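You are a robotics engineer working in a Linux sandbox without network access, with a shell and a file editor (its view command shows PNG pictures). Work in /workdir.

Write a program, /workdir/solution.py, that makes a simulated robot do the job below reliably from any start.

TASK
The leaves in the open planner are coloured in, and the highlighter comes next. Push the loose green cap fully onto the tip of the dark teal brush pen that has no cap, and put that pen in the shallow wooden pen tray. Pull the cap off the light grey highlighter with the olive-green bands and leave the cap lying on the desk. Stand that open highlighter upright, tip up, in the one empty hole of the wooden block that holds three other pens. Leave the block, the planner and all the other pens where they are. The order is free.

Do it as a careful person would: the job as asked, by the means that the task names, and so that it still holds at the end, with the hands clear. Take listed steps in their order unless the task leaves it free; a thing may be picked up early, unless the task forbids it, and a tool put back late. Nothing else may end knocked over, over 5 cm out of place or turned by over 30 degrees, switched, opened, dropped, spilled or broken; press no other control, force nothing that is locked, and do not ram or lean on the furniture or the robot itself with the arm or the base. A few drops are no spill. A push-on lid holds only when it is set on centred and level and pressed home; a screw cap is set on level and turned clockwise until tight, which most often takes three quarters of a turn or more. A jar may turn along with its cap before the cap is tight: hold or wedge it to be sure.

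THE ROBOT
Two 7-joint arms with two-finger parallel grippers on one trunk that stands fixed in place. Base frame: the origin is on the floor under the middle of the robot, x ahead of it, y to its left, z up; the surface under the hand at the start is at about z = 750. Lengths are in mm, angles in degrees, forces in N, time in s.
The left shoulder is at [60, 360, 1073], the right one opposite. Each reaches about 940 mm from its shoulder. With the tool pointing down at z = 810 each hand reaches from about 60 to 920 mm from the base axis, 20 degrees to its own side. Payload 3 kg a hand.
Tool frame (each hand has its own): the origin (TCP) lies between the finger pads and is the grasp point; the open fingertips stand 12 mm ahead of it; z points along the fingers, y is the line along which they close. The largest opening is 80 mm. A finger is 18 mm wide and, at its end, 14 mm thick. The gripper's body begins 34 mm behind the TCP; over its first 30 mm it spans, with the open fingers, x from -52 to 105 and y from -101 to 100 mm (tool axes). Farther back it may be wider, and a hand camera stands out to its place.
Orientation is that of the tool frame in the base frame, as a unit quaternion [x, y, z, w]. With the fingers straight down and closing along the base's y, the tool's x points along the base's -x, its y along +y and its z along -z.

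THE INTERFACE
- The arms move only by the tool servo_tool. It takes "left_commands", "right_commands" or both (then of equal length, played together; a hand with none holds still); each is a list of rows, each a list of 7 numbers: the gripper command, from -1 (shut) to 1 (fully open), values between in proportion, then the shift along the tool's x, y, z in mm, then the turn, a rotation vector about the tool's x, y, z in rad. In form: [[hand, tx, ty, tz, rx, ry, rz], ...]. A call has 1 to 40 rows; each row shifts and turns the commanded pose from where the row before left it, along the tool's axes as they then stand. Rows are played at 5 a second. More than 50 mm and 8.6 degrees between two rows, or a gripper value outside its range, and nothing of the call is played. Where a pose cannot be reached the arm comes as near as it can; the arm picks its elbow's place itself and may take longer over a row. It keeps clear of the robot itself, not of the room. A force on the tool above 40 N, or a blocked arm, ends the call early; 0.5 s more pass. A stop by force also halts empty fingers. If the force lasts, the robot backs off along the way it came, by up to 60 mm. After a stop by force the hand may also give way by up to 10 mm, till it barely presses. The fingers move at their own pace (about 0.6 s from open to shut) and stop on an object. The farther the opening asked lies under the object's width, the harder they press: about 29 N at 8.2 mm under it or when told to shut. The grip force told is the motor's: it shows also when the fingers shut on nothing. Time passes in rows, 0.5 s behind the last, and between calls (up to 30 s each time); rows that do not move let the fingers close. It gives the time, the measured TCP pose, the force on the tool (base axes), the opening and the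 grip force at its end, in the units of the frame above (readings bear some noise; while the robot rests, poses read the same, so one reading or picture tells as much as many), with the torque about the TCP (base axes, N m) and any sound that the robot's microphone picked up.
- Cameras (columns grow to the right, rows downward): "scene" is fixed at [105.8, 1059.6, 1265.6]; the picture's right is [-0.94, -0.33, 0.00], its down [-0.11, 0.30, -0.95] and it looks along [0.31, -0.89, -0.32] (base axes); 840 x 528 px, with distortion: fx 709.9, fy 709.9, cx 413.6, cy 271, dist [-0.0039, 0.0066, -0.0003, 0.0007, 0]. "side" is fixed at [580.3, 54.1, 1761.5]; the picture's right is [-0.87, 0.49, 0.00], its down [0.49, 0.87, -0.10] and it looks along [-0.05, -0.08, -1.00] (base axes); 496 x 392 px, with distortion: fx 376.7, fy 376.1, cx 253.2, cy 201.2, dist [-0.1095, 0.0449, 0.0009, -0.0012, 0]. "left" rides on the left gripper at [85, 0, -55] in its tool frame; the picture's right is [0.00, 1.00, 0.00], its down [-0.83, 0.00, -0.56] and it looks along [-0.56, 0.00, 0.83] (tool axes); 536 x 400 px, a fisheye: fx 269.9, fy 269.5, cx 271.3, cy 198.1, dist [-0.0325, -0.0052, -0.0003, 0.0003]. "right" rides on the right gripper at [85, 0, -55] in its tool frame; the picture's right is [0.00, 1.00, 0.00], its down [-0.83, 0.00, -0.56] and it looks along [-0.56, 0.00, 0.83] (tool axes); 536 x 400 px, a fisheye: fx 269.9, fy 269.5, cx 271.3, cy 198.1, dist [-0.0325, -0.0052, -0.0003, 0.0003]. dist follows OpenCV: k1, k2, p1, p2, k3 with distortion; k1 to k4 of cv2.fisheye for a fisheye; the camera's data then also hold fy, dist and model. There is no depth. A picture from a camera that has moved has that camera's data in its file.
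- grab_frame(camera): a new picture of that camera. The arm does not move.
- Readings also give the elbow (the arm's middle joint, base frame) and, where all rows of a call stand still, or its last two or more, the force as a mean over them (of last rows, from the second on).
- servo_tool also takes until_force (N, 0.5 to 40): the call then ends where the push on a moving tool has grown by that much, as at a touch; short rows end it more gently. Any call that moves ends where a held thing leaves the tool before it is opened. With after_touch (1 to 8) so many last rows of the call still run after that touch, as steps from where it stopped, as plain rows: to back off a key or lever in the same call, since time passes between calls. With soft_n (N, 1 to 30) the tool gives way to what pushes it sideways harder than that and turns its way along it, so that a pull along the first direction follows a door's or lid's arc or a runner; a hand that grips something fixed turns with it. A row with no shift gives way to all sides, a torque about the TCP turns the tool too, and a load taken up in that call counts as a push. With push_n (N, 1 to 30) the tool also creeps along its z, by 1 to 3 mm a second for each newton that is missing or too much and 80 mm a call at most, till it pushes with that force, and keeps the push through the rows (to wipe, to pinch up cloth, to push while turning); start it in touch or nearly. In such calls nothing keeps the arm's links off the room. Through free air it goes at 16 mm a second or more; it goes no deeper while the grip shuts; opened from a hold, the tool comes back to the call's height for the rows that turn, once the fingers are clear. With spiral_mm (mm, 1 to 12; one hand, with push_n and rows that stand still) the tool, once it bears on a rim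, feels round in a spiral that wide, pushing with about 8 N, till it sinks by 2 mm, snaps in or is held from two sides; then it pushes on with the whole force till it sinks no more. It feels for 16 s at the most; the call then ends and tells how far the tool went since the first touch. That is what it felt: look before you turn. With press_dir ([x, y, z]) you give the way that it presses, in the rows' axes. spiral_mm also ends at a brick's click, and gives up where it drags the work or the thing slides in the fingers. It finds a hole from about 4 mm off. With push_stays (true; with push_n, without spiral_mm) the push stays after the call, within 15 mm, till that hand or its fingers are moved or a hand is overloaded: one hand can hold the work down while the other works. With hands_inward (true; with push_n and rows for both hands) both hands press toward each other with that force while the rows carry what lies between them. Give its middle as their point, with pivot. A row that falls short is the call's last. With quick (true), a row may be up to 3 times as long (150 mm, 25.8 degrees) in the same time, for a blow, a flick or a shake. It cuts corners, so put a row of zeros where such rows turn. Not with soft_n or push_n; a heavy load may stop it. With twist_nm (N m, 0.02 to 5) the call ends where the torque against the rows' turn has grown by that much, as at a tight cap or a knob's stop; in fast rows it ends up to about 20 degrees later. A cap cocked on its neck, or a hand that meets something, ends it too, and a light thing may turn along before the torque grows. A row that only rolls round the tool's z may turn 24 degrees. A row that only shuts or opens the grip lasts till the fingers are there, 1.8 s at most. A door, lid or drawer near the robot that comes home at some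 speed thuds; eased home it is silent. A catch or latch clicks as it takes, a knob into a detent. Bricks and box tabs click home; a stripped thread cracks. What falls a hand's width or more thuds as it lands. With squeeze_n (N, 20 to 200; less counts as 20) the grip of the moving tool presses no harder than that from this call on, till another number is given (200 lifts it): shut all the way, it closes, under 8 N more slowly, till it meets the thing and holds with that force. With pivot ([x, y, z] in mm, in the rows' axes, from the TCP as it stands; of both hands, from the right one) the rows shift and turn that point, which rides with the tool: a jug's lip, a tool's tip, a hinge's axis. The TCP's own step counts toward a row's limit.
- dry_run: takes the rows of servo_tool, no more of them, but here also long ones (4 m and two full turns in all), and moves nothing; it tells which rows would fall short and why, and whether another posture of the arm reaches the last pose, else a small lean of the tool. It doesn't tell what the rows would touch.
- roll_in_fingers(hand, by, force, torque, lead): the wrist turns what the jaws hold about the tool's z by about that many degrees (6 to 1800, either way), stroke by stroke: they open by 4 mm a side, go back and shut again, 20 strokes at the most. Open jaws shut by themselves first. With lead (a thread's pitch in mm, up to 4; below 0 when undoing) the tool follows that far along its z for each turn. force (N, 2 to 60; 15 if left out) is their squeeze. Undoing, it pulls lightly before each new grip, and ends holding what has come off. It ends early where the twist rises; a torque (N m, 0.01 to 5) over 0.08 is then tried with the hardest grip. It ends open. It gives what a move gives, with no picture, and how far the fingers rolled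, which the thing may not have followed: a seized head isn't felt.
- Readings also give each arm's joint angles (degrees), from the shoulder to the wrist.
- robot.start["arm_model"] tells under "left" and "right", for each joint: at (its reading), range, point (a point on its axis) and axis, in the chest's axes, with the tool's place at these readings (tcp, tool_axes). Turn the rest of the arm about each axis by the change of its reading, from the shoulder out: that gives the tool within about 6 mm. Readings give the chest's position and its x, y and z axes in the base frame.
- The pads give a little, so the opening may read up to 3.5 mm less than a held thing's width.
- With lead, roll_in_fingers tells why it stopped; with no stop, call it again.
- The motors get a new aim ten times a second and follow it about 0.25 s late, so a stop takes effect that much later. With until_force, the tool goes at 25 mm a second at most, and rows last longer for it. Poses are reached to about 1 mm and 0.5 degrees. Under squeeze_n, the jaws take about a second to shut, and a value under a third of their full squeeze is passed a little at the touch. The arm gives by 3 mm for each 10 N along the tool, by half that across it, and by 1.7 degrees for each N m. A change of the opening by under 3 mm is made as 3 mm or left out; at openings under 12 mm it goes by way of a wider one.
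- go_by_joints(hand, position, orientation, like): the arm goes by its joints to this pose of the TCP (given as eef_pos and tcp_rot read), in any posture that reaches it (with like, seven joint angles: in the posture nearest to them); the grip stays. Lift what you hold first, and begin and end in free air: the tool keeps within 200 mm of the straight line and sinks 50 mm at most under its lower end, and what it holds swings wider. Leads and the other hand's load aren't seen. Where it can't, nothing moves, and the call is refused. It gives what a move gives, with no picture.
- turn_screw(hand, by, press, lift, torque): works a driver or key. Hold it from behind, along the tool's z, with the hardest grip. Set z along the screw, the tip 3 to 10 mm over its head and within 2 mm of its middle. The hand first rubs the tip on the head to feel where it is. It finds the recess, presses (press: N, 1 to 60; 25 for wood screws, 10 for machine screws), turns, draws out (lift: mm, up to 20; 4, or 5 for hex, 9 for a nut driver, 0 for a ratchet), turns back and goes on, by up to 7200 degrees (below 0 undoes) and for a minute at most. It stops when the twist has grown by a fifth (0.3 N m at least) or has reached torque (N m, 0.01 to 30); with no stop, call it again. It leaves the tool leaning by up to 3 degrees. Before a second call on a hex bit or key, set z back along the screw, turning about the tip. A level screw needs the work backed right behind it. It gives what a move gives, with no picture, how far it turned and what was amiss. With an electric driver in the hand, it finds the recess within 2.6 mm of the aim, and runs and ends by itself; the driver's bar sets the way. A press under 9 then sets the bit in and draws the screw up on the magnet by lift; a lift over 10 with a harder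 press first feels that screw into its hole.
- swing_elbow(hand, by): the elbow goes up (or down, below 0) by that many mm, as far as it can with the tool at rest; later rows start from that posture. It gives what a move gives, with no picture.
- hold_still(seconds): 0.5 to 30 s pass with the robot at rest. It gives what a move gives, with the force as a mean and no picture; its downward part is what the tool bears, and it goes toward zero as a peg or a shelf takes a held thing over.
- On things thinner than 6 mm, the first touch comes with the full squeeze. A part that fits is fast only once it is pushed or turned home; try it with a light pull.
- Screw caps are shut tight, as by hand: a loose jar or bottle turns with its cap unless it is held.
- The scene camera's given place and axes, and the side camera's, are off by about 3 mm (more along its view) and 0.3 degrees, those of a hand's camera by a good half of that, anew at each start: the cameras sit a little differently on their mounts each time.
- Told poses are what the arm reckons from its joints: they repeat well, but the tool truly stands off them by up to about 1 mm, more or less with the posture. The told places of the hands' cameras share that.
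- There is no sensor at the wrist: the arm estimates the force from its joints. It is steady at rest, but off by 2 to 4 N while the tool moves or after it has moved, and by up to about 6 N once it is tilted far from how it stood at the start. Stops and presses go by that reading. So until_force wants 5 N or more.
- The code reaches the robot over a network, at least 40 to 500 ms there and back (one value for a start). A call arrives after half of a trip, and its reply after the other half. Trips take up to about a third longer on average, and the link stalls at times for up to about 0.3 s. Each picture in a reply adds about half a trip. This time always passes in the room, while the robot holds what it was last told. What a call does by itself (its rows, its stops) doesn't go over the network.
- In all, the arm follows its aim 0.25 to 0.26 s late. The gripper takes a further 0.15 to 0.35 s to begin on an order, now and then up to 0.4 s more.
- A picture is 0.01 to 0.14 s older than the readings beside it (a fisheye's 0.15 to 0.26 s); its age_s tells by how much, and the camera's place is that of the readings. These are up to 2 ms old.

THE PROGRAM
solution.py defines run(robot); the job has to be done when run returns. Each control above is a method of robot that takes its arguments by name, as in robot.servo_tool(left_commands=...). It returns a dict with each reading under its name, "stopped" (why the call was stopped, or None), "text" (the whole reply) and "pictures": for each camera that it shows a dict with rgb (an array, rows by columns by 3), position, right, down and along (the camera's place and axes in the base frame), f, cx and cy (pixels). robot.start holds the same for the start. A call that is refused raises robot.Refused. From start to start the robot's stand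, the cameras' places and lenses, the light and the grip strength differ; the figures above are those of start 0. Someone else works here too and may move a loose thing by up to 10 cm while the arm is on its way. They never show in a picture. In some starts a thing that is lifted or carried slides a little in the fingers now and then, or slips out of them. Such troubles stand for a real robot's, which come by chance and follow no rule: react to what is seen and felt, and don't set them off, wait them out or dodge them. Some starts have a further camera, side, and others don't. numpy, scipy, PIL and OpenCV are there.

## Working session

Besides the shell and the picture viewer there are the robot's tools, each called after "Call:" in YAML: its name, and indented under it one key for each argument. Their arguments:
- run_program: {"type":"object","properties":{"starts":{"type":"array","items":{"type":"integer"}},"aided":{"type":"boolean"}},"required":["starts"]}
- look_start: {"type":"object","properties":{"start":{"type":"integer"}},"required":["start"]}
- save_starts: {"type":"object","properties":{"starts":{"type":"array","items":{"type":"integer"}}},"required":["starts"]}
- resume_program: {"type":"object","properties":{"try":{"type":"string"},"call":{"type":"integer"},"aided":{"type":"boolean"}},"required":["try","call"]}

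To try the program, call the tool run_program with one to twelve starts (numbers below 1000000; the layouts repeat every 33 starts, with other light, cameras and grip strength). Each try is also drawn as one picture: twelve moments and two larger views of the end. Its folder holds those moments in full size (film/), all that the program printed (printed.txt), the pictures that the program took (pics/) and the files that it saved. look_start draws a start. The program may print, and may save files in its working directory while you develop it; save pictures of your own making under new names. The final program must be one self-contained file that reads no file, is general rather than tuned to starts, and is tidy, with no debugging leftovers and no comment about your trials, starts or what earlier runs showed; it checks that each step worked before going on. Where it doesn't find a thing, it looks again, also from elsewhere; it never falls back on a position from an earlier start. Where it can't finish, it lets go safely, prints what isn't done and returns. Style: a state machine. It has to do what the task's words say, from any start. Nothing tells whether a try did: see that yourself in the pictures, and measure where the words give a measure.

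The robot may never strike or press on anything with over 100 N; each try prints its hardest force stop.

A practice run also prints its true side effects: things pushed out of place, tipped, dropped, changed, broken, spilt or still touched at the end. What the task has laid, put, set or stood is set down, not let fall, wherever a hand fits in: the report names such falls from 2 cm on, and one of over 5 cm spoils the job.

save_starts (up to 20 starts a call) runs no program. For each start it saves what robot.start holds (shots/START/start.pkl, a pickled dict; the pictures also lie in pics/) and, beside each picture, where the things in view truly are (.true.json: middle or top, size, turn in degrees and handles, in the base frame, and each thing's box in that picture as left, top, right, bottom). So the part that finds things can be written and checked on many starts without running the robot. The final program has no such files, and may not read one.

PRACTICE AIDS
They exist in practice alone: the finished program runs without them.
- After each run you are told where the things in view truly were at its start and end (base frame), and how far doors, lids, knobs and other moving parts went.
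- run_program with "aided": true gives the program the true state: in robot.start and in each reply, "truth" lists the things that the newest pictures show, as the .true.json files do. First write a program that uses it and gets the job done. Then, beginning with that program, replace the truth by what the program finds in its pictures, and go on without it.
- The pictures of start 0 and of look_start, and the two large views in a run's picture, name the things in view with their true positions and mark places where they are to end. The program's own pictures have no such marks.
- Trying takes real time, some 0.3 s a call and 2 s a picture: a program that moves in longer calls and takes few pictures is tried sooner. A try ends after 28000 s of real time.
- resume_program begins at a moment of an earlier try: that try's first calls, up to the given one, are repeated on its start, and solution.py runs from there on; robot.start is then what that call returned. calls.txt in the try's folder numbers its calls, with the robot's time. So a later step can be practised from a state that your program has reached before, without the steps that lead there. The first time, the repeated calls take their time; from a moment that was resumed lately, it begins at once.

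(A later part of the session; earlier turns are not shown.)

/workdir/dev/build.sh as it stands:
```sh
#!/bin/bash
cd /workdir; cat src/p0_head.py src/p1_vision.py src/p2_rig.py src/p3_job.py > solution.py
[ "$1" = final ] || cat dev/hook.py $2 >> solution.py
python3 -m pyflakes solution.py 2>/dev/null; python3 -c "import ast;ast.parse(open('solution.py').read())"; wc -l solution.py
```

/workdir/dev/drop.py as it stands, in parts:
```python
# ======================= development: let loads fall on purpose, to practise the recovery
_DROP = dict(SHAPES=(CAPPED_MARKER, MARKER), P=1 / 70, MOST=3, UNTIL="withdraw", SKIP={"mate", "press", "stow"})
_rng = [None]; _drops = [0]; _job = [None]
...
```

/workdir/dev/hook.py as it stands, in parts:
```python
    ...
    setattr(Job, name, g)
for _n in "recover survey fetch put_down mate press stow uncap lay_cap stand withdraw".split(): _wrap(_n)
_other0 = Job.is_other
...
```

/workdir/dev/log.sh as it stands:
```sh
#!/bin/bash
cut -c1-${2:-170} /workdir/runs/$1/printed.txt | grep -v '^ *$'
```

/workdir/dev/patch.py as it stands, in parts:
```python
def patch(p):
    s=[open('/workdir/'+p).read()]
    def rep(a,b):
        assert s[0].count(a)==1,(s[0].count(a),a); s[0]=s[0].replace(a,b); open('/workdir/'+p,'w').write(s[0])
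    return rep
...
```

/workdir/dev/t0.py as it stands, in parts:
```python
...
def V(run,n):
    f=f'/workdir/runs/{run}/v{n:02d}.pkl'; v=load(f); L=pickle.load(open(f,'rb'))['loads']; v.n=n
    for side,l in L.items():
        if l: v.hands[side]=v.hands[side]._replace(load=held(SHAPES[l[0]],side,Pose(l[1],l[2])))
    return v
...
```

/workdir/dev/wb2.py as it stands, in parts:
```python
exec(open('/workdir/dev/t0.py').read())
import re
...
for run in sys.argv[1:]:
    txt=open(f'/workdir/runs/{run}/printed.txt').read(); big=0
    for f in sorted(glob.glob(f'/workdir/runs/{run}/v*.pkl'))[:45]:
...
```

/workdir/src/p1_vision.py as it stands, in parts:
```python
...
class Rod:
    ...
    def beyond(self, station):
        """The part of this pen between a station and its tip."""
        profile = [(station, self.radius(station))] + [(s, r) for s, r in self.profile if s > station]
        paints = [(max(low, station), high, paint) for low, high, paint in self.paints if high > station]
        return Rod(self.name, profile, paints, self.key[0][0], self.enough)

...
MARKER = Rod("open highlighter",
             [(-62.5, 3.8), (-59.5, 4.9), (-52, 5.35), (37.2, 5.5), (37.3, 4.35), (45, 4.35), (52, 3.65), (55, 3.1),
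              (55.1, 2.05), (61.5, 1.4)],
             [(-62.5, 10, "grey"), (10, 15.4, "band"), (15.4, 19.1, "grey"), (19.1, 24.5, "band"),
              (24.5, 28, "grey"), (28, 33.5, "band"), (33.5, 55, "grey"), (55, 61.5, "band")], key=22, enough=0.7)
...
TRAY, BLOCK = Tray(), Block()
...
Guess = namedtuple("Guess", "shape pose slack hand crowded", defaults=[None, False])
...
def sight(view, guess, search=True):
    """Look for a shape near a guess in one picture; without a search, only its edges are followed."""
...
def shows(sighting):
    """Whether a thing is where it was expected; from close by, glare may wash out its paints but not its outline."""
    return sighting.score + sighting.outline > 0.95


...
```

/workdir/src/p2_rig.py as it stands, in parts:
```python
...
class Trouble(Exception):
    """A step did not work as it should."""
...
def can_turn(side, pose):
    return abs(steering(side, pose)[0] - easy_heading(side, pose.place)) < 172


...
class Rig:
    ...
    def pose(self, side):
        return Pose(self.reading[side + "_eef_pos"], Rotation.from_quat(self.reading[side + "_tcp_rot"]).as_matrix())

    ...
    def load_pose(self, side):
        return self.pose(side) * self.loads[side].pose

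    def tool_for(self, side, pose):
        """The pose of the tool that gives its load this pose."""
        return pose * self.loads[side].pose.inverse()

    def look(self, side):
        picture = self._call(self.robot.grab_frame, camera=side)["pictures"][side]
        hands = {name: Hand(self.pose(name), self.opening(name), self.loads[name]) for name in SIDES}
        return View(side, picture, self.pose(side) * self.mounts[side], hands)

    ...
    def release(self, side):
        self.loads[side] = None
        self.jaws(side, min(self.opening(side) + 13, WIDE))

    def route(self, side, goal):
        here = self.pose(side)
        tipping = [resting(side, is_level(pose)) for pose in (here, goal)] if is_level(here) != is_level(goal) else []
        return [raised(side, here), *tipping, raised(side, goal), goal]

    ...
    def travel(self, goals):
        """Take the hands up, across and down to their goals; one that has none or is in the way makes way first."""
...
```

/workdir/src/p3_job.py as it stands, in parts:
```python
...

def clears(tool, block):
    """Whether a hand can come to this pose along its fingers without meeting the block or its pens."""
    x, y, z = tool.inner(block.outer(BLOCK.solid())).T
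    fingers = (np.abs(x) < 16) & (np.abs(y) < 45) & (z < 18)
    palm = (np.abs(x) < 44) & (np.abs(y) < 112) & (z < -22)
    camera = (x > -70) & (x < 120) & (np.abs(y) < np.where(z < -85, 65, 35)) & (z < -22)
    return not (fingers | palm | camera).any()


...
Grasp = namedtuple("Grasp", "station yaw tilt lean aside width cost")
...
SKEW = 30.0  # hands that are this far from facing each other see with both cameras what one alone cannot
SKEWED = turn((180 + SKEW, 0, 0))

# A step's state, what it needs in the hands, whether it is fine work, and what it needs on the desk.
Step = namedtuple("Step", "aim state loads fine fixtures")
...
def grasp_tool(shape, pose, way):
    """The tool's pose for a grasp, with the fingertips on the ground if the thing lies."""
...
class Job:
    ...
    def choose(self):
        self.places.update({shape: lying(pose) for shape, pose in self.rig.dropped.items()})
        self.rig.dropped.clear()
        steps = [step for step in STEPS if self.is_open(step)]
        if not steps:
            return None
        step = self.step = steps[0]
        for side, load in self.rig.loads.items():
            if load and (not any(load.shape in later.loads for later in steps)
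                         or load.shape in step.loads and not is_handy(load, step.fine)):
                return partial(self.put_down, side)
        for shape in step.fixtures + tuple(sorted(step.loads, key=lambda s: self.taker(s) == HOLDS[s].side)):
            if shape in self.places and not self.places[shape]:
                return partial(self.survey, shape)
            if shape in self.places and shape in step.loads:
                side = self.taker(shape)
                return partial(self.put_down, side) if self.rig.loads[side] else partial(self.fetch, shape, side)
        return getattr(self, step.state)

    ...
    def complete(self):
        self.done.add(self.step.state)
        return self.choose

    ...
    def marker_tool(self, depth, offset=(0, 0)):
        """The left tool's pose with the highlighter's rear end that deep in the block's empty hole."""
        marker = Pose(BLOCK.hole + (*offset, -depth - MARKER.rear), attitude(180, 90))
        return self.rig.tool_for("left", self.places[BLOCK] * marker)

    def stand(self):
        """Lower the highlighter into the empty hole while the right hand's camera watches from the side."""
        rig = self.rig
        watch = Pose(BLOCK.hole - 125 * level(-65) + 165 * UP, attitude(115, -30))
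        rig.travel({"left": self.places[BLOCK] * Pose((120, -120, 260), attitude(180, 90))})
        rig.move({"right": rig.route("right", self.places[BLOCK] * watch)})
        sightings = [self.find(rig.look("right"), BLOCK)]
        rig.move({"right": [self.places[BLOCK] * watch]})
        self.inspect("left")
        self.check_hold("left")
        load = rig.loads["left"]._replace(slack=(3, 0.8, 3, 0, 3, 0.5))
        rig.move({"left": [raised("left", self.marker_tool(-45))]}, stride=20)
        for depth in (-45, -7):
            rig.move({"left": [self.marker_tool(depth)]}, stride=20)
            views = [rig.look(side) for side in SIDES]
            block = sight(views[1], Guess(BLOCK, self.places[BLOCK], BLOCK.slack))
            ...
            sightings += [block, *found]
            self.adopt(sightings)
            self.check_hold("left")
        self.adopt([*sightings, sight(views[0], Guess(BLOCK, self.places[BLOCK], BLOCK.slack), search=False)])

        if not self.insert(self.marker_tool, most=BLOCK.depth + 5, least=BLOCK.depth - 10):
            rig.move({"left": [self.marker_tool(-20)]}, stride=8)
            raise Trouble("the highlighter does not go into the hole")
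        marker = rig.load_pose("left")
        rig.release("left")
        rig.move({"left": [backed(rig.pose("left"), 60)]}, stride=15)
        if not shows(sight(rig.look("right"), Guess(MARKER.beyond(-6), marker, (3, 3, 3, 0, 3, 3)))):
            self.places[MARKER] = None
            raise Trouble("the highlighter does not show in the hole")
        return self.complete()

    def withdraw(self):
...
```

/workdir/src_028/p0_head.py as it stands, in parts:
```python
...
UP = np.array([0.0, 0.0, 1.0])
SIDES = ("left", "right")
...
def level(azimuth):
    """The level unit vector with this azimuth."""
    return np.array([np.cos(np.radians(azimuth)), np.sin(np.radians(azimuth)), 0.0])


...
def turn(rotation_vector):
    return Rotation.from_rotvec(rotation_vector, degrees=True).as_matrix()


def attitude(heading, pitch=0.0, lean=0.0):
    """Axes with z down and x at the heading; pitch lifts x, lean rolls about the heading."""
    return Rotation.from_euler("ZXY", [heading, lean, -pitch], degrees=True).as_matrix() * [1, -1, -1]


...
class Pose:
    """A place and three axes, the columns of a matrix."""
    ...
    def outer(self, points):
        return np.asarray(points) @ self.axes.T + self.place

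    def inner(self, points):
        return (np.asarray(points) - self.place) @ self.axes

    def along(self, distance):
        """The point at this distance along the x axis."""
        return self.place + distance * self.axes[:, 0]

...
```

View /workdir/runs/032_start7/film.png

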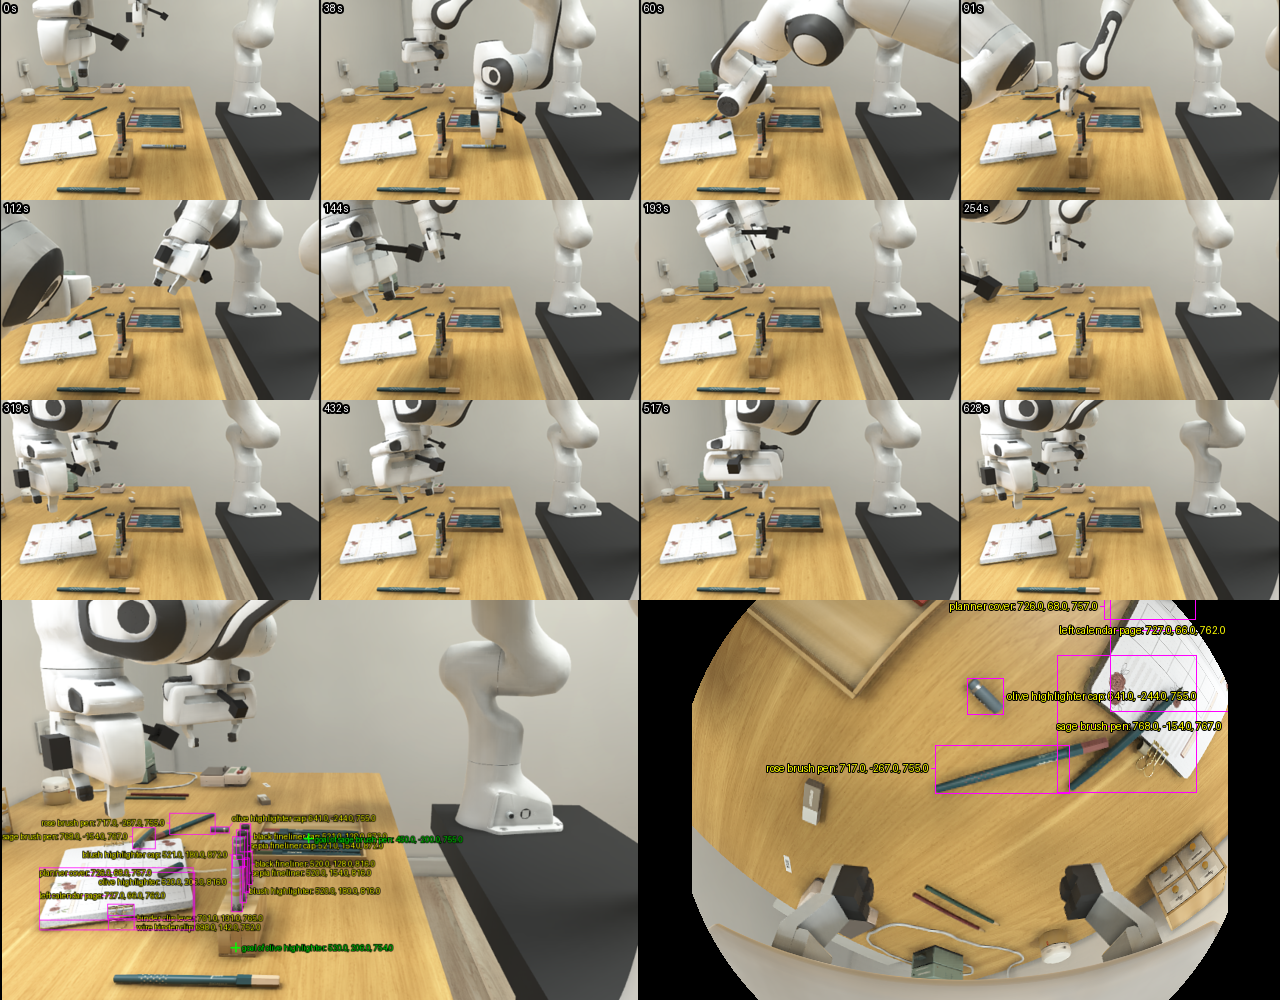

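```bash
cd /workdir && cp -r src src_032 && cat > /tmp/p.py <<'EOF'
exec(open('dev/patch.py').read())
rep=patch('src/p3_job.py')
rep('''                return partial(self.survey, shape)
''','''                return self.look_in_hole if shape is MARKER else partial(self.survey, shape)
''')
rep('''def clears(tool, block):''','''def in_hole(depth, offset=(0, 0)):
    """The highlighter's pose in the block's frame with its rear end that deep in the empty hole."""
    return Pose(BLOCK.hole + (*offset, -depth - MARKER.rear), attitude(180, 90))


def stands_in_hole(view, block):
    sighting = sight(view, Guess(MARKER.beyond(-6), block * in_hole(BLOCK.depth), (3, 3, 3, 0, 3, 3)))
    return shows(sighting)


def clears(tool, block):''')
rep('''        marker = Pose(BLOCK.hole + (*offset, -depth - MARKER.rear), attitude(180, 90))
        return self.rig.tool_for("left", self.places[BLOCK] * marker)
''','''        return self.rig.tool_for("left", self.places[BLOCK] * in_hole(depth, offset))
''')
rep('''        watch = Pose(BLOCK.hole - 125 * level(-65) + 165 * UP, attitude(115, -30))
''','')
rep('''rig.route("right", self.places[BLOCK] * watch)})''','''rig.route("right", self.places[BLOCK] * WATCH)})''')
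rep('''[self.places[BLOCK] * watch]})''','''[self.places[BLOCK] * WATCH]})''')
rep('''        marker = rig.load_pose("left")
        rig.release("left")
''','''        self.places[MARKER] = None
        rig.release("left")
''')
rep('''        if not shows(sight(rig.look("right"), Guess(MARKER.beyond(-6), marker, (3, 3, 3, 0, 3, 3)))):
            self.places[MARKER] = None
            raise Trouble("the highlighter does not show in the hole")
        return self.complete()
''','''        if not stands_in_hole(rig.look("right"), self.places[BLOCK]):
            raise Trouble("the highlighter does not show in the hole")
        return self.complete()

    def look_in_hole(self):
        """A highlighter that is in no hand and not found on the desk may stand in the hole already."""
        self.rig.travel({"right": self.places[BLOCK] * WATCH})
        view = self.rig.look("right")
        block = sight(view, Guess(BLOCK, self.places[BLOCK], BLOCK.slack), search=False).pose
        return self.complete() if stands_in_hole(view, block) else partial(self.survey, MARKER)
''')
rep('''SKEWED = turn((180 + SKEW, 0, 0))
''','''SKEWED = turn((180 + SKEW, 0, 0))
WATCH = Pose(BLOCK.hole - 125 * level(-65) + 165 * UP, attitude(115, -30))  # a hand's view of the block's empty hole
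''')
EOF
python3 /tmp/p.py; cat > /tmp/h.py <<'EOF'
exec(open('/workdir/dev/t0.py').read())
import re
for run in sorted(os.listdir('runs')):
    if run[:3] not in ('024','025','026','027','028','031','032'): continue
    try: t=open(f'runs/{run}/printed.txt').read()
    except: continue
    if 'STAND' not in t: continue
    t=t[t.rindex('STAND'):]
    m=re.findall(r'see  v(\d+)r wooden block\s+\S+ \[([^\]]*)\] az(-?\d+)',t)
    e=re.findall(r'see  v(\d+)r open highlighter ',t)
    if not m or not e: continue
    n,p,az=m[-1]; B=Pose([float(x) for x in p.split()],turn(float(az)*UP))
    out=[]
    for k in (int(m[0][0]),int(e[-1])):
        v=V(run,k)
        b=sight(v,Guess(BLOCK,B,BLOCK.slack),search=False)
        for P in (B,b.pose):
            s=sight(v,Guess(MARKER.beyond(-6),P*in_hole(BLOCK.depth),(3,3,3,0,3,3)))
            out.append('%.2f+%.2f'%(s.score,s.outline))
        out.append('d%.1f |'%np.linalg.norm(b.pose.place-B.place))
    print(run,*out)
EOF
timeout 550 python3 /tmp/h.py
```

```text
027_start52 0.14+0.42 0.10+0.39 d1.0 | 0.56+0.97 0.56+0.97 d1.2 |
027_start53 0.13+0.39 0.13+0.39 d0.9 | 0.71+0.96 0.71+0.96 d0.9 |
027_start54 0.14+0.40 0.14+0.39 d0.8 | 0.77+0.95 0.77+0.95 d0.7 |
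027_start55 0.18+0.46 0.18+0.46 d1.7 | 0.72+0.95 0.72+0.95 d2.4 |
027_start56 0.19+0.45 0.20+0.46 d1.5 | 0.74+0.94 0.74+0.94 d1.0 |
027_start57 0.15+0.44 0.15+0.44 d0.9 | 0.66+0.95 0.66+0.95 d1.0 |
027_start58 0.18+0.45 0.17+0.45 d1.2 | 0.73+0.94 0.73+0.94 d1.2 |
027_start59 0.15+0.43 0.16+0.45 d1.2 | 0.62+0.95 0.62+0.95 d1.8 |
027_start60 0.18+0.45 0.17+0.47 d1.4 | 0.65+0.94 0.65+0.94 d2.0 |
027_start61 0.12+0.28 0.12+0.28 d0.6 | 0.72+0.95 0.72+0.95 d0.4 |
027_start62 0.16+0.44 0.16+0.44 d1.2 | 0.68+0.95 0.68+0.94 d1.5 |
027_start63 0.14+0.38 0.14+0.38 d0.7 | 0.79+0.94 0.79+0.94 d1.2 |
028_start48 0.13+0.39 0.13+0.39 d1.5 | 0.71+0.95 0.71+0.95 d1.5 |
028_start51 0.15+0.45 0.15+0.44 d1.1 | 0.61+0.95 0.62+0.94 d1.1 |
028_start54 0.13+0.39 0.13+0.39 d0.8 | 0.76+0.96 0.76+0.96 d1.0 |
031_start3 0.15+0.45 0.15+0.45 d1.1 | 0.54+0.96 0.54+0.96 d1.0 |
031_start4 0.14+0.45 0.18+0.44 d1.8 | 0.57+0.96 0.56+0.96 d1.2 |
032_start12 0.16+0.45 0.17+0.44 d1.2 | 0.71+0.94 0.71+0.94 d1.1 |
032_start13 0.11+0.38 0.11+0.37 d1.3 | 0.75+0.94 0.75+0.94 d1.3 |
032_start5 0.14+0.41 0.17+0.43 d1.0 | 0.64+0.97 0.64+0.97 d0.9 |
032_start6 0.15+0.40 0.15+0.41 d1.4 | 0.58+0.95 0.58+0.95 d1.7 |
032_start8 0.13+0.39 0.13+0.39 d0.3 | 0.75+0.95 0.75+0.95 d0.9 |
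```

```bash
cd /workdir && cat > /tmp/p.py <<'EOF'
exec(open('dev/patch.py').read())
rep=patch('src/p3_job.py')
rep('''    sighting = sight(view, Guess(MARKER.beyond(-6), block * in_hole(BLOCK.depth), (3, 3, 3, 0, 3, 3)))
    return shows(sighting)
''','''    return shows(sight(view, Guess(MARKER.beyond(-6), block * in_hole(BLOCK.depth), (3, 3, 3, 0, 3, 3))))
''')
rep('''        view = self.rig.look("right")
        block = sight(view, Guess(BLOCK, self.places[BLOCK], BLOCK.slack), search=False).pose
        return self.complete() if stands_in_hole(view, block) else partial(self.survey, MARKER)
''','''        if stands_in_hole(self.rig.look("right"), self.places[BLOCK]):
            return self.complete()
        return partial(self.survey, MARKER)
''')
rep=patch('dev/hook.py')
rep('stand withdraw"','stand look_in_hole withdraw"')
rep=patch('dev/drop.py')
rep('P=1 / 70, MOST=3','P=1 / 70, MOST=3')
EOF
python3 /tmp/p.py; dev/build.sh dev dev/drop.py; awk 'length>120' src/*.py
```

```text
1621 solution.py
```

Call:
run_program:
  starts: [7]
  aided: true

```text
start 7: the program ran to its end; ended at 305 s after 111 calls; force stops 0; side effects: none; picture: runs/033_start7/film.png
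truly, at the start (base frame, mm): sage brush pen middle [768.0, -154.0, 767.0], turned 13.0 degrees; pen tray top [450.0, -200.0, 755.0], turned -90.0 degrees; olive highlighter middle [418.0, 50.0, 756.0], turned -90.0 degrees; marker stand's hole top [520.0, 206.0, 754.0], turned 90.0 degrees; blush highlighter cap middle [521.0, 180.0, 872.0], turned 180.0 degrees; sepia fineliner cap middle [521.0, 154.0, 872.0], turned 180.0 degrees; black fineliner cap middle [521.0, 128.0, 872.0], turned 180.0 degrees; blush highlighter middle [520.0, 180.0, 816.0], turned 180.0 degrees; sepia fineliner middle [520.0, 154.0, 816.0], turned 180.0 degrees; sand brush pen middle [561.0, 280.0, 755.0], turned 90.0 degrees; black fineliner middle [520.0, 128.0, 816.0], turned 180.0 degrees; ochre brush pen middle [561.0, 330.0, 755.0], turned 90.0 degrees; marker stand middle [520.0, 167.0, 779.0], turned 90.0 degrees; sand pen cap middle [485.0, 280.0, 756.0], turned 90.0 degrees; ochre pen cap middle [485.0, 330.0, 756.0], turned 90.0 degrees; binder clip lever middle [701.0, 131.0, 765.0], turned to 32.9 degrees (shut 0.0, open 67.0)
truly, at the end (base frame, mm): sage brush pen middle [768.0, -154.0, 767.0], turned 13.0 degrees; pen tray top [450.0, -200.0, 755.0], turned -90.0 degrees; olive highlighter middle [583.0, 120.0, 756.0], turned -31.0 degrees; marker stand's hole top [520.0, 206.0, 754.0], turned 90.0 degrees; black fineliner cap middle [521.0, 128.0, 872.0], turned 180.0 degrees; sepia fineliner cap middle [521.0, 154.0, 872.0], turned 180.0 degrees; blush highlighter cap middle [521.0, 181.0, 872.0], turned -180.0 degrees; black fineliner middle [520.0, 128.0, 816.0], turned 180.0 degrees; sepia fineliner middle [520.0, 154.0, 816.0], turned 180.0 degrees; blush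 highlighter middle [520.0, 181.0, 816.0], turned -180.0 degrees; marker stand middle [520.0, 167.0, 779.0], turned 90.0 degrees; olive highlighter cap middle [644.0, -254.0, 755.0], turned 90.0 degrees; rose brush pen middle [717.0, -267.0, 755.0], turned 154.0 degrees; binder clip lever middle [701.0, 131.0, 765.0], turned to 32.9 degrees (shut 0.0, open 67.0); wire binder clip middle [698.0, 142.0, 752.0], turned 107.0 degrees; rose pen cap middle [751.0, -199.0, 756.0], turned 154.0 degrees
truly, parts that move: binder clip lever turns from 0 (shut) to 67 (open) degrees: 32.9 at the start, 32.9 to 32.9 on the way, 32.9 at the end; binder clip lever turns from 0 (shut) to 67 (open) degrees: 32.9 at the start, 32.9 to 32.9 on the way, 32.9 at the end; binder clip lever turns from 0 (shut) to 68 (open) degrees: 31.4 at the start, 31.4 to 31.4 on the way, 31.4 at the end; planner cover turns from 0 (shut) to 180 (open) degrees: 177.9 at the start, 177.9 to 177.9 on the way, 177.9 at the end; binder clip lever turns from 0 (shut) to 68 (open) degrees: 31.4 at the start, 31.4 to 31.4 on the way, 31.4 at the end; ink pad lid turns from 0 (shut) to 175 (open) degrees: -0 at the start, -0 to -0 on the way, -0 at the end
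                                                                                                                                                                                                                                                                                                                                                                                                                                                                                                                                                                                                                                                                                                                                                                                                                                                                                                                                                                                                                                                                                                                                                                                                                                                                                                                                                                                                                                                                                                                                                                                                                                                                                                                                                                                                                                                                                                                                                                                                                                                                                                                                                                                                                                                                                                                                                                                                                                                                                                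            
END 305.1 c111 {'stand': 20} ['lay_cap', 'mate', 'press', 'stow', 'uncap', 'withdraw']
```

```bash
cd /workdir && dev/log.sh 033_start7 220 | sed -n '/STAND/,$p' | head -120
```

```text
 94.2 c43 STAND
    scan v16r wooden block      0.94/1.0 [519.8 167.8 749.6] az90 el-0 o1.0
    scan v16r wooden block      0.83/1.0 [534.6 171.5 748.7] az111 el0 o0.9
    see  v16r wooden block      0.95/1.0 [520.1 168.  749.4] az90 el-0 o1.0
    see  v17l open highlighter* 0.87/0.5 [-17.5   0.9   7.5] az-0 el-0 o0.9 err[-0.7 -1.3  2.2]
    fuse open highlighter [-17.5   0.5   7.4] az-0 el-0  err[-0.3 -1.2  2.2]
DROPPED open highlighter from [520.5 207.4 914.4] troubles before 0
Trouble while trying to stand the highlighter in the block: the left hand has lost its load
115.1 c52 RECOVER
    116.9 c53 jaws left 13 12.9 0.0
124.2 c55 FETCH open highlighter left
    scan v18l open highlighter  0.89/1.0 [584.1 119.2 754. ] az-120 el-1 o0.8 err[ 1.1 -0.8 -2. ]
    see  v18l open highlighter  0.11/1.0 [517.5 193.7 759.8] az78 el1 o0.4 err[-65.5  73.7   3.8]
Trouble while trying to stand the highlighter in the block: the open highlighter is out of the left hand's reach
133.0 c57 RECOVER
133.0 c57 FETCH open highlighter right
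    scan v19r open highlighter  0.72/1.0 [583.1 119.3 757.4] az-121 el-4 o0.7 err[ 0.1 -0.7  1.4]
    see  v19r open highlighter  0.67/1.0 [583.  119.2 753.7] az-121 el0 o0.8 err[ 0.  -0.8 -2.3]
Trouble while trying to stand the highlighter in the block: the open highlighter is out of the right hand's reach
144.4 c60 RECOVER
150.8 c61 FETCH open highlighter left
    scan v20l open highlighter  0.76/1.0 [582.5 117.9 757.1] az-121 el-4 o0.7 err[-0.5 -2.1  1.1]
    see  v20l open highlighter  0.76/1.0 [582.5 117.9 757.6] az-121 el-5 o0.7 err[-0.5 -2.1  1.6]
Trouble while trying to stand the highlighter in the block: the open highlighter is out of the left hand's reach
154.2 c63 RECOVER
154.2 c63 FETCH open highlighter right
    scan v21r open highlighter  0.63/1.0 [581.7 119.8 753.8] az-120 el0 o0.7 err[-1.3 -0.2 -2.2]
    see  v21r open highlighter  0.70/1.0 [582.  119.7 758.1] az-120 el-5 o0.7 err[-1.  -0.3  2.1]
Trouble while trying to stand the highlighter in the block: the open highlighter is out of the right hand's reach
163.9 c66 RECOVER
169.5 c67 FETCH open highlighter left
    scan v22l open highlighter  0.73/1.0 [580.8 118.3 754.7] az-120 el0 o0.7 err[-2.2 -1.7 -1.3]
    see  v22l open highlighter  0.77/1.0 [581.  118.3 758.2] az-120 el-4 o0.7 err[-2.  -1.7  2.2]
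Trouble while trying to stand the highlighter in the block: the open highlighter is out of the left hand's reach
172.9 c69 RECOVER
172.9 c69 FETCH open highlighter right
    scan v23r open highlighter  0.64/1.0 [583.1 119.2 753.1] az-121 el-1 o0.7 err[ 0.1 -0.8 -2.9]
    see  v23r open highlighter  0.65/1.0 [583.3 119.3 758.1] az-121 el-9 o0.7 err[ 0.3 -0.7  2.1]
Trouble while trying to stand the highlighter in the block: the open highlighter is out of the right hand's reach
182.7 c72 RECOVER
188.7 c73 FETCH open highlighter left
    scan v24l open highlighter  0.75/1.0 [582.1 118.1 753.8] az-121 el-0 o0.8 err[-0.9 -1.9 -2.2]
    see  v24l open highlighter  0.79/1.0 [582.1 118.1 758.9] az-121 el-5 o0.7 err[-0.9 -1.9  2.9]
Trouble while trying to stand the highlighter in the block: the open highlighter is out of the left hand's reach
192.0 c75 RECOVER
192.0 c75 FETCH open highlighter right
    scan v25r open highlighter  0.70/1.0 [582.4 119.4 757.3] az-121 el-3 o0.7 err[-0.6 -0.6  1.3]
    see  v25r open highlighter  0.70/1.0 [582.7 119.3 759.4] az-121 el-6 o0.7 err[-0.3 -0.7  3.4]
Trouble while trying to stand the highlighter in the block: the open highlighter is out of the right hand's reach
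201.7 c78 RECOVER
    207.4 c79 MOVE ERR right [ 650. -280.  940.] [2.7 0.1 1.5] 0.3 [8.7, 17.3, -1.1, 115.8, 0.4, 46.9, 52.3]
207.4 c79 FETCH open highlighter left
    scan v26l open highlighter  0.72/1.0 [581.  118.7 754. ] az-120 el-0 o0.8 err[-2.  -1.3 -2. ]
    see  v26l open highlighter  0.77/1.0 [581.3 118.5 759.3] az-120 el-6 o0.7 err[-1.7 -1.5  3.3]
Trouble while trying to stand the highlighter in the block: the open highlighter is out of the left hand's reach
210.8 c81 RECOVER
210.8 c81 FETCH open highlighter right
    scan v27r open highlighter  0.60/1.0 [581.5 119.9 754.3] az-120 el-0 o0.7 err[-1.5 -0.1 -1.7]
    see  v27r open highlighter  0.66/1.0 [581.8 119.7 759.1] az-120 el-5 o0.7 err[-1.2 -0.3  3.1]
Trouble while trying to stand the highlighter in the block: the open highlighter is out of the right hand's reach
220.6 c84 RECOVER
226.4 c85 FETCH open highlighter left
    scan v28l open highlighter  0.71/1.0 [582.2 117.6 754.4] az-121 el1 o0.7 err[-0.8 -2.4 -1.6]
    see  v28l open highlighter  0.75/1.0 [582.2 117.7 757.5] az-121 el-4 o0.7 err[-0.8 -2.3  1.5]
Trouble while trying to stand the highlighter in the block: the open highlighter is out of the left hand's reach
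229.8 c87 RECOVER
229.8 c87 FETCH open highlighter right
    scan v29r open highlighter  0.65/1.0 [582.7 119.5 753.7] az-121 el-0 o0.7 err[-0.3 -0.5 -2.3]
    see  v29r open highlighter  0.68/1.0 [582.  120.1 758.1] az-120 el-7 o0.7 err[-1.   0.1  2.1]
Trouble while trying to stand the highlighter in the block: the open highlighter is out of the right hand's reach
239.5 c90 RECOVER
245.2 c91 FETCH open highlighter left
    scan v30l open highlighter  0.72/1.0 [582.2 118.4 753.5] az-121 el1 o0.7 err[-0.8 -1.6 -2.5]
    see  v30l open highlighter  0.76/1.0 [581.4 119.  757.6] az-120 el-5 o0.7 err[-1.6 -1.   1.6]
Trouble while trying to stand the highlighter in the block: the open highlighter is out of the left hand's reach
248.6 c93 RECOVER
248.6 c93 FETCH open highlighter right
    scan v31r open highlighter  0.67/1.0 [582.6 119.1 755.1] az-121 el0 o0.8 err[-0.4 -0.9 -0.9]
    see  v31r open highlighter  0.71/1.0 [582.6 119.2 759. ] az-121 el-4 o0.7 err[-0.4 -0.8  3. ]
Trouble while trying to stand the highlighter in the block: the open highlighter is out of the right hand's reach
258.3 c96 RECOVER
264.1 c97 FETCH open highlighter left
    scan v32l open highlighter  0.74/1.0 [582.2 117.9 754.3] az-121 el-0 o0.8 err[-0.8 -2.1 -1.7]
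    see  v32l open highlighter  0.77/1.0 [581.7 118.1 758.6] az-120 el-4 o0.7 err[-1.3 -1.9  2.6]
Trouble while trying to stand the highlighter in the block: the open highlighter is out of the left hand's reach
267.5 c99 RECOVER
267.5 c99 FETCH open highlighter right
    see  v33r open highlighter  0.63/1.0 [582.5 118.7 760.7] az-121 el-7 o0.7 err[-0.5 -1.3  4.7]
Trouble while trying to stand the highlighter in the block: the open highlighter is out of the right hand's reach
277.3 c102 RECOVER
283.3 c103 FETCH open highlighter left
    scan v34l open highlighter  0.73/1.0 [582.1 117.9 754.1] az-121 el1 o0.8 err[-0.9 -2.1 -1.9]
    see  v34l open highlighter  0.78/1.0 [582.2 117.9 758.2] az-121 el-4 o0.7 err[-0.8 -2.1  2.2]
Trouble while trying to stand the highlighter in the block: the open highlighter is out of the left hand's reach
286.6 c105 RECOVER
286.6 c105 FETCH open highlighter right
    scan v35r open highlighter  0.65/1.0 [582.9 119.3 754.5] az-122 el0 o0.8 err[-0.1 -0.7 -1.5]
    see  v35r open highlighter  0.68/1.0 [582.9 119.3 756.1] az-121 el-1 o0.8 err[-0.1 -0.7  0.1]
Trouble while trying to stand the highlighter in the block: the open highlighter is out of the right hand's reach
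296.1 c108 RECOVER
301.7 c109 FETCH open highlighter left
    scan v36l open highlighter  0.76/1.0 [581.8 118.2 755.3] az-120 el-2 o0.7 err[-1.2 -1.8 -0.7]
    see  v36l open highlighter  0.73/1.0 [582.5 117.8 753.1] az-121 el0 o0.8 err[-0.5 -2.2 -2.9]
Trouble while trying to stand the highlighter in the block: the open highlighter is out of the left hand's reach
305.1 c111 RECOVER
305.1 c111 WITHDRAW
Not done: stand the highlighter in the block
END 305.1 c111 {'stand': 20} ['lay_cap', 'mate', 'press', 'stow', 'uncap', 'withdraw']
```

View /workdir/runs/033_start7/film.png

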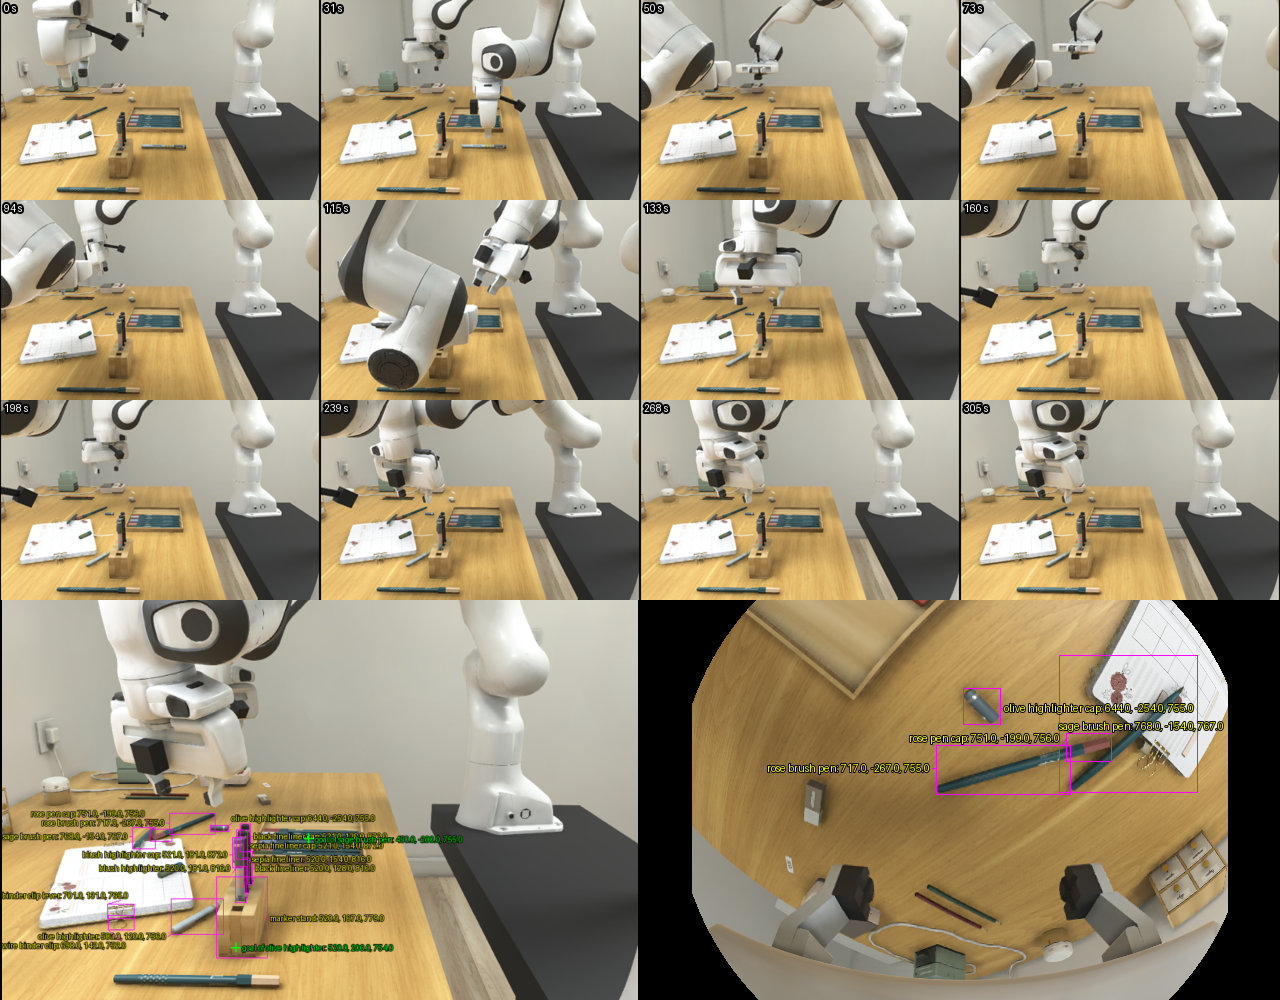

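```bash
cd /workdir && for d in runs/0{1[5-9],2,3}*; do if [ -f $d/printed.txt ] && ! grep -q "DROPPED\|TOSS" $d/printed.txt; then n=$(grep -c "lost its load\|has slid" $d/printed.txt); if [ $n -gt 0 ]; then echo $d $(grep "lost its load\|has slid" $d/printed.txt | sed 's/Trouble while trying to //' | cut -c1-90 | head -3 | tr '\n' '|'); fi; fi; done; ls runs | wc -l; cat dev/toss.py
```

```text
runs/015_start20 pull the cap off the highlighter: the left hand has lost its load|
runs/015_start25 set the green cap on the brush pen: the left hand has lost its load|lay the highlighter's cap on the desk: the right hand has lost its load|
runs/017_start26 set the green cap on the brush pen: the left hand has lost its load|
runs/019_start9 set the green cap on the brush pen: the left hand has lost its load|lay the highlighter's cap on the desk: the right hand has lost its load|stand the highlighter in the block: the highlighter has slid in the fingers|
runs/020_start9 set the green cap on the brush pen: the left hand has lost its load|
runs/021_start42 set the green cap on the brush pen: the left hand has lost its load|
runs/021_start44 set the green cap on the brush pen: the left hand has lost its load|
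runs/021_start48 set the green cap on the brush pen: the left hand has lost its load|set the green cap on the brush pen: the left hand has lost its load|
runs/021_start51 set the green cap on the brush pen: the left hand has lost its load|set the green cap on the brush pen: the left hand has lost its load|
runs/027_start54 set the green cap on the brush pen: the left hand has lost its load|set the green cap on the brush pen: the left hand has lost its load|
runs/027_start56 lay the highlighter's cap on the desk: the right hand has lost its load|
runs/028_start51 lay the highlighter's cap on the desk: the right hand has lost its load|
128


# ======================= development: put one thing in awkward places again and again, to practise taking it
_SHAPE, _MOST = PEN_CAP, 6
STEPS = (Step("practise", "toss", (_SHAPE,), True, ()), STEPS[-1])
_rng = [None]; _drops = [0]
def _toss(self):
    rig, rng, side = self.rig, _rng[0], HOLDS[_SHAPE].side
    if _drops[0] >= _MOST:
        self.lay_on_desk(side); return self.complete()
    tray, block = self.places[TRAY].place, self.places[BLOCK].place
    for _ in range(99):
        kind = rng.choice(["wall", "in", "pen", "up"] if _SHAPE is PEN_CAP else ["wall", "block", "pen", "in"], p=[0.3, 0.2, 0.25, 0.25])
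        az, pitch, z = rng.uniform(0, 360), 0, 40
        if kind == "wall": xy = tray[:2] + (104 + rng.uniform(7, 22), rng.uniform(-120, 120)); az = rng.choice([90, 270]) + rng.normal(0, 18); z = 24
        if kind == "in": xy = tray[:2] + (rng.uniform(20, 85), rng.uniform(-110, 110)); z = 70
        if kind == "pen": xy = tray[:2] + (267, -67) + rng.normal(0, 15, 2); z = 45
        if kind == "block": xy = block[:2] + (rng.uniform(45, 90), rng.uniform(-100, 100)); z = 190
        if kind == "up": xy = np.array([640, -200]) + rng.normal(0, 25, 2); az, pitch, z = 270, 90, 105
        tool = rig.tool_for(side, Pose((*xy, DESK + z), attitude(az, pitch)))
        if can_turn(side, tool) and span(side, backed(tool, WRIST).place) < 790 and clears(tool, self.places[BLOCK]): break
    rig.travel({side: tool})
    _drops[0] += 1
    print("DROPPED", kind, "from", rig.load_pose(side).place.round(), "az", round(az), "troubles before", sum(self.troubles.values()))
    self.troubles.clear(); self.misses.clear(); self.bad_grasps.clear()
    rig.jaws(side, 22); rig.shift(side, 30 * UP); rig.jaws(side, SHUT)
Job.toss = _toss
_init0 = Job.__init__
def _init(self, robot):
    _init0(self, robot)
    _rng[0] = np.random.default_rng(int(np.asarray(robot.start["pictures"]["left"]["rgb"]).sum()))
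Job.__init__ = _init
```

```bash
cd /workdir && cat > dev/t30.py <<'EOF'
exec(open('/workdir/dev/t0.py').read())
B=Pose((520,167,750),turn(90*UP)); rng=np.random.default_rng(0)
solid=B.outer(BLOCK.solid())
def clear(tool,m):
    x,y,z=tool.inner(solid).T
    f=(np.abs(x)<9+m*.6)&(np.abs(y)<m*1+33)&(z<12+m/2)
    p=(np.abs(x)<32+m)&(np.abs(y)<101+m)&(z<-34+m)
    c=(x>-58-m)&(x<108+m)&(np.abs(y)<np.where(z<-85,53+m,23+m))&(z<-34+m)
    return not (f|p|c).any()
def hits(shape,pose,m=5):
    q=B.inner([pose.along(s) for s in np.linspace(shape.rear,shape.front,25)])
    return (np.abs(q[:,:2])<BLOCK.half+m).all(axis=1).any()
shape=MARKER
poses=[]
while len(poses)<300:
    d=rng.uniform(-130,130,2)
    if np.linalg.norm(d)>130: continue
    p=Pose((520+d[0],206+d[1],755.5),turn(rng.uniform(0,360)*UP)@attitude(0))
    if not hits(shape,p): poses.append(p)
def ok(pose,stations,tilts,skews,m):
    for sk in skews:
        for st in stations:
            if sk:
                q=Pose(pose.along(st),turn(-sk*UP)@pose.axes)*Pose((-st,0,0))
                if hits(shape,q): continue
            for yaw in (0,180):
                for t in tilts:
                    tool=grasp_tool(shape,pose,Grasp(st,yaw+sk,t,0,0,11,0))
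                    if any(can_turn(s,tool) for s in SIDES) and clear(tool,m): return True
    return False
S0=[-53,-44,-31,-19,-6,10,18,38]; S1=S0+[48]
T0=[-15,0,18,30]; T1=T0+[42]
for name,a in dict(now=(S0,T0,[0],12),m7=(S0,T0,[0],7),st=(S1,T0,[0],7),tilt=(S1,T1,[0],7),sk15=(S1,T0,[0,15,-15],7),sk30=(S1,T0,[0,15,-15,30,-30],7),all=(S1,T1,[0,15,-15,30,-30],7),all45=(S1,T1,[0,15,-15,30,-30,45,-45],7)).items():
    print(name,np.mean([ok(p,*a) for p in poses]).round(3), ok(Pose((583,120,755.5),attitude(-120)),*a),flush=True)
EOF
python3 dev/t30.py
```

```text
now 0.837 False
m7 0.883 False
st 0.927 False
tilt 0.96 False
sk15 0.957 False
sk30 0.96 True
all 0.977 True
all45 0.977 True
```

```bash
cd /workdir && ls runs/033_start7/film/ && python3 -c "
import cv2,glob
fs=sorted(glob.glob('runs/033_start7/film/*'))
ims=[cv2.imread(f) for f in fs]
print([i.shape for i in ims])
import numpy as np
a=cv2.resize(ims[1][100:480,330:650],None,fx=2,fy=2); b=cv2.resize(ims[9][0:380,100:420],None,fx=2,fy=2)
cv2.imwrite('view/a.png',np.hstack([a,b]))"
```

```text
00_0s.png
01_31s.png
02_50s.png
03_73s.png
04_94s.png
05_115s.png
06_133s.png
07_160s.png
08_198s.png
09_239s.png
10_268s.png
11_305s.png
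[(400, 640, 3), (400, 640, 3), (400, 640, 3), (400, 640, 3), (400, 640, 3), (400, 640, 3), (400, 640, 3), (400, 640, 3), (400, 640, 3), (400, 640, 3), (400, 640, 3), (400, 640, 3)]Traceback (most recent call last):
  File "<string>", line 8, in <module>
    cv2.imwrite('view/a.png',np.hstack([a,b]))
                             ~~~~~~~~~^^^^^^^
    return _nx.concatenate(arrs, 1, dtype=dtype, casting=casting)
           ~~~~~~~~~~~~~~~^^^^^^^^^^^^^^^^^^^^^^^^^^^^^^^^^^^^^^^
ValueError: all the input array dimensions except for the concatenation axis must match exactly, but along dimension 0, the array at index 0 has size 600 and the array at index 1 has size 760
```

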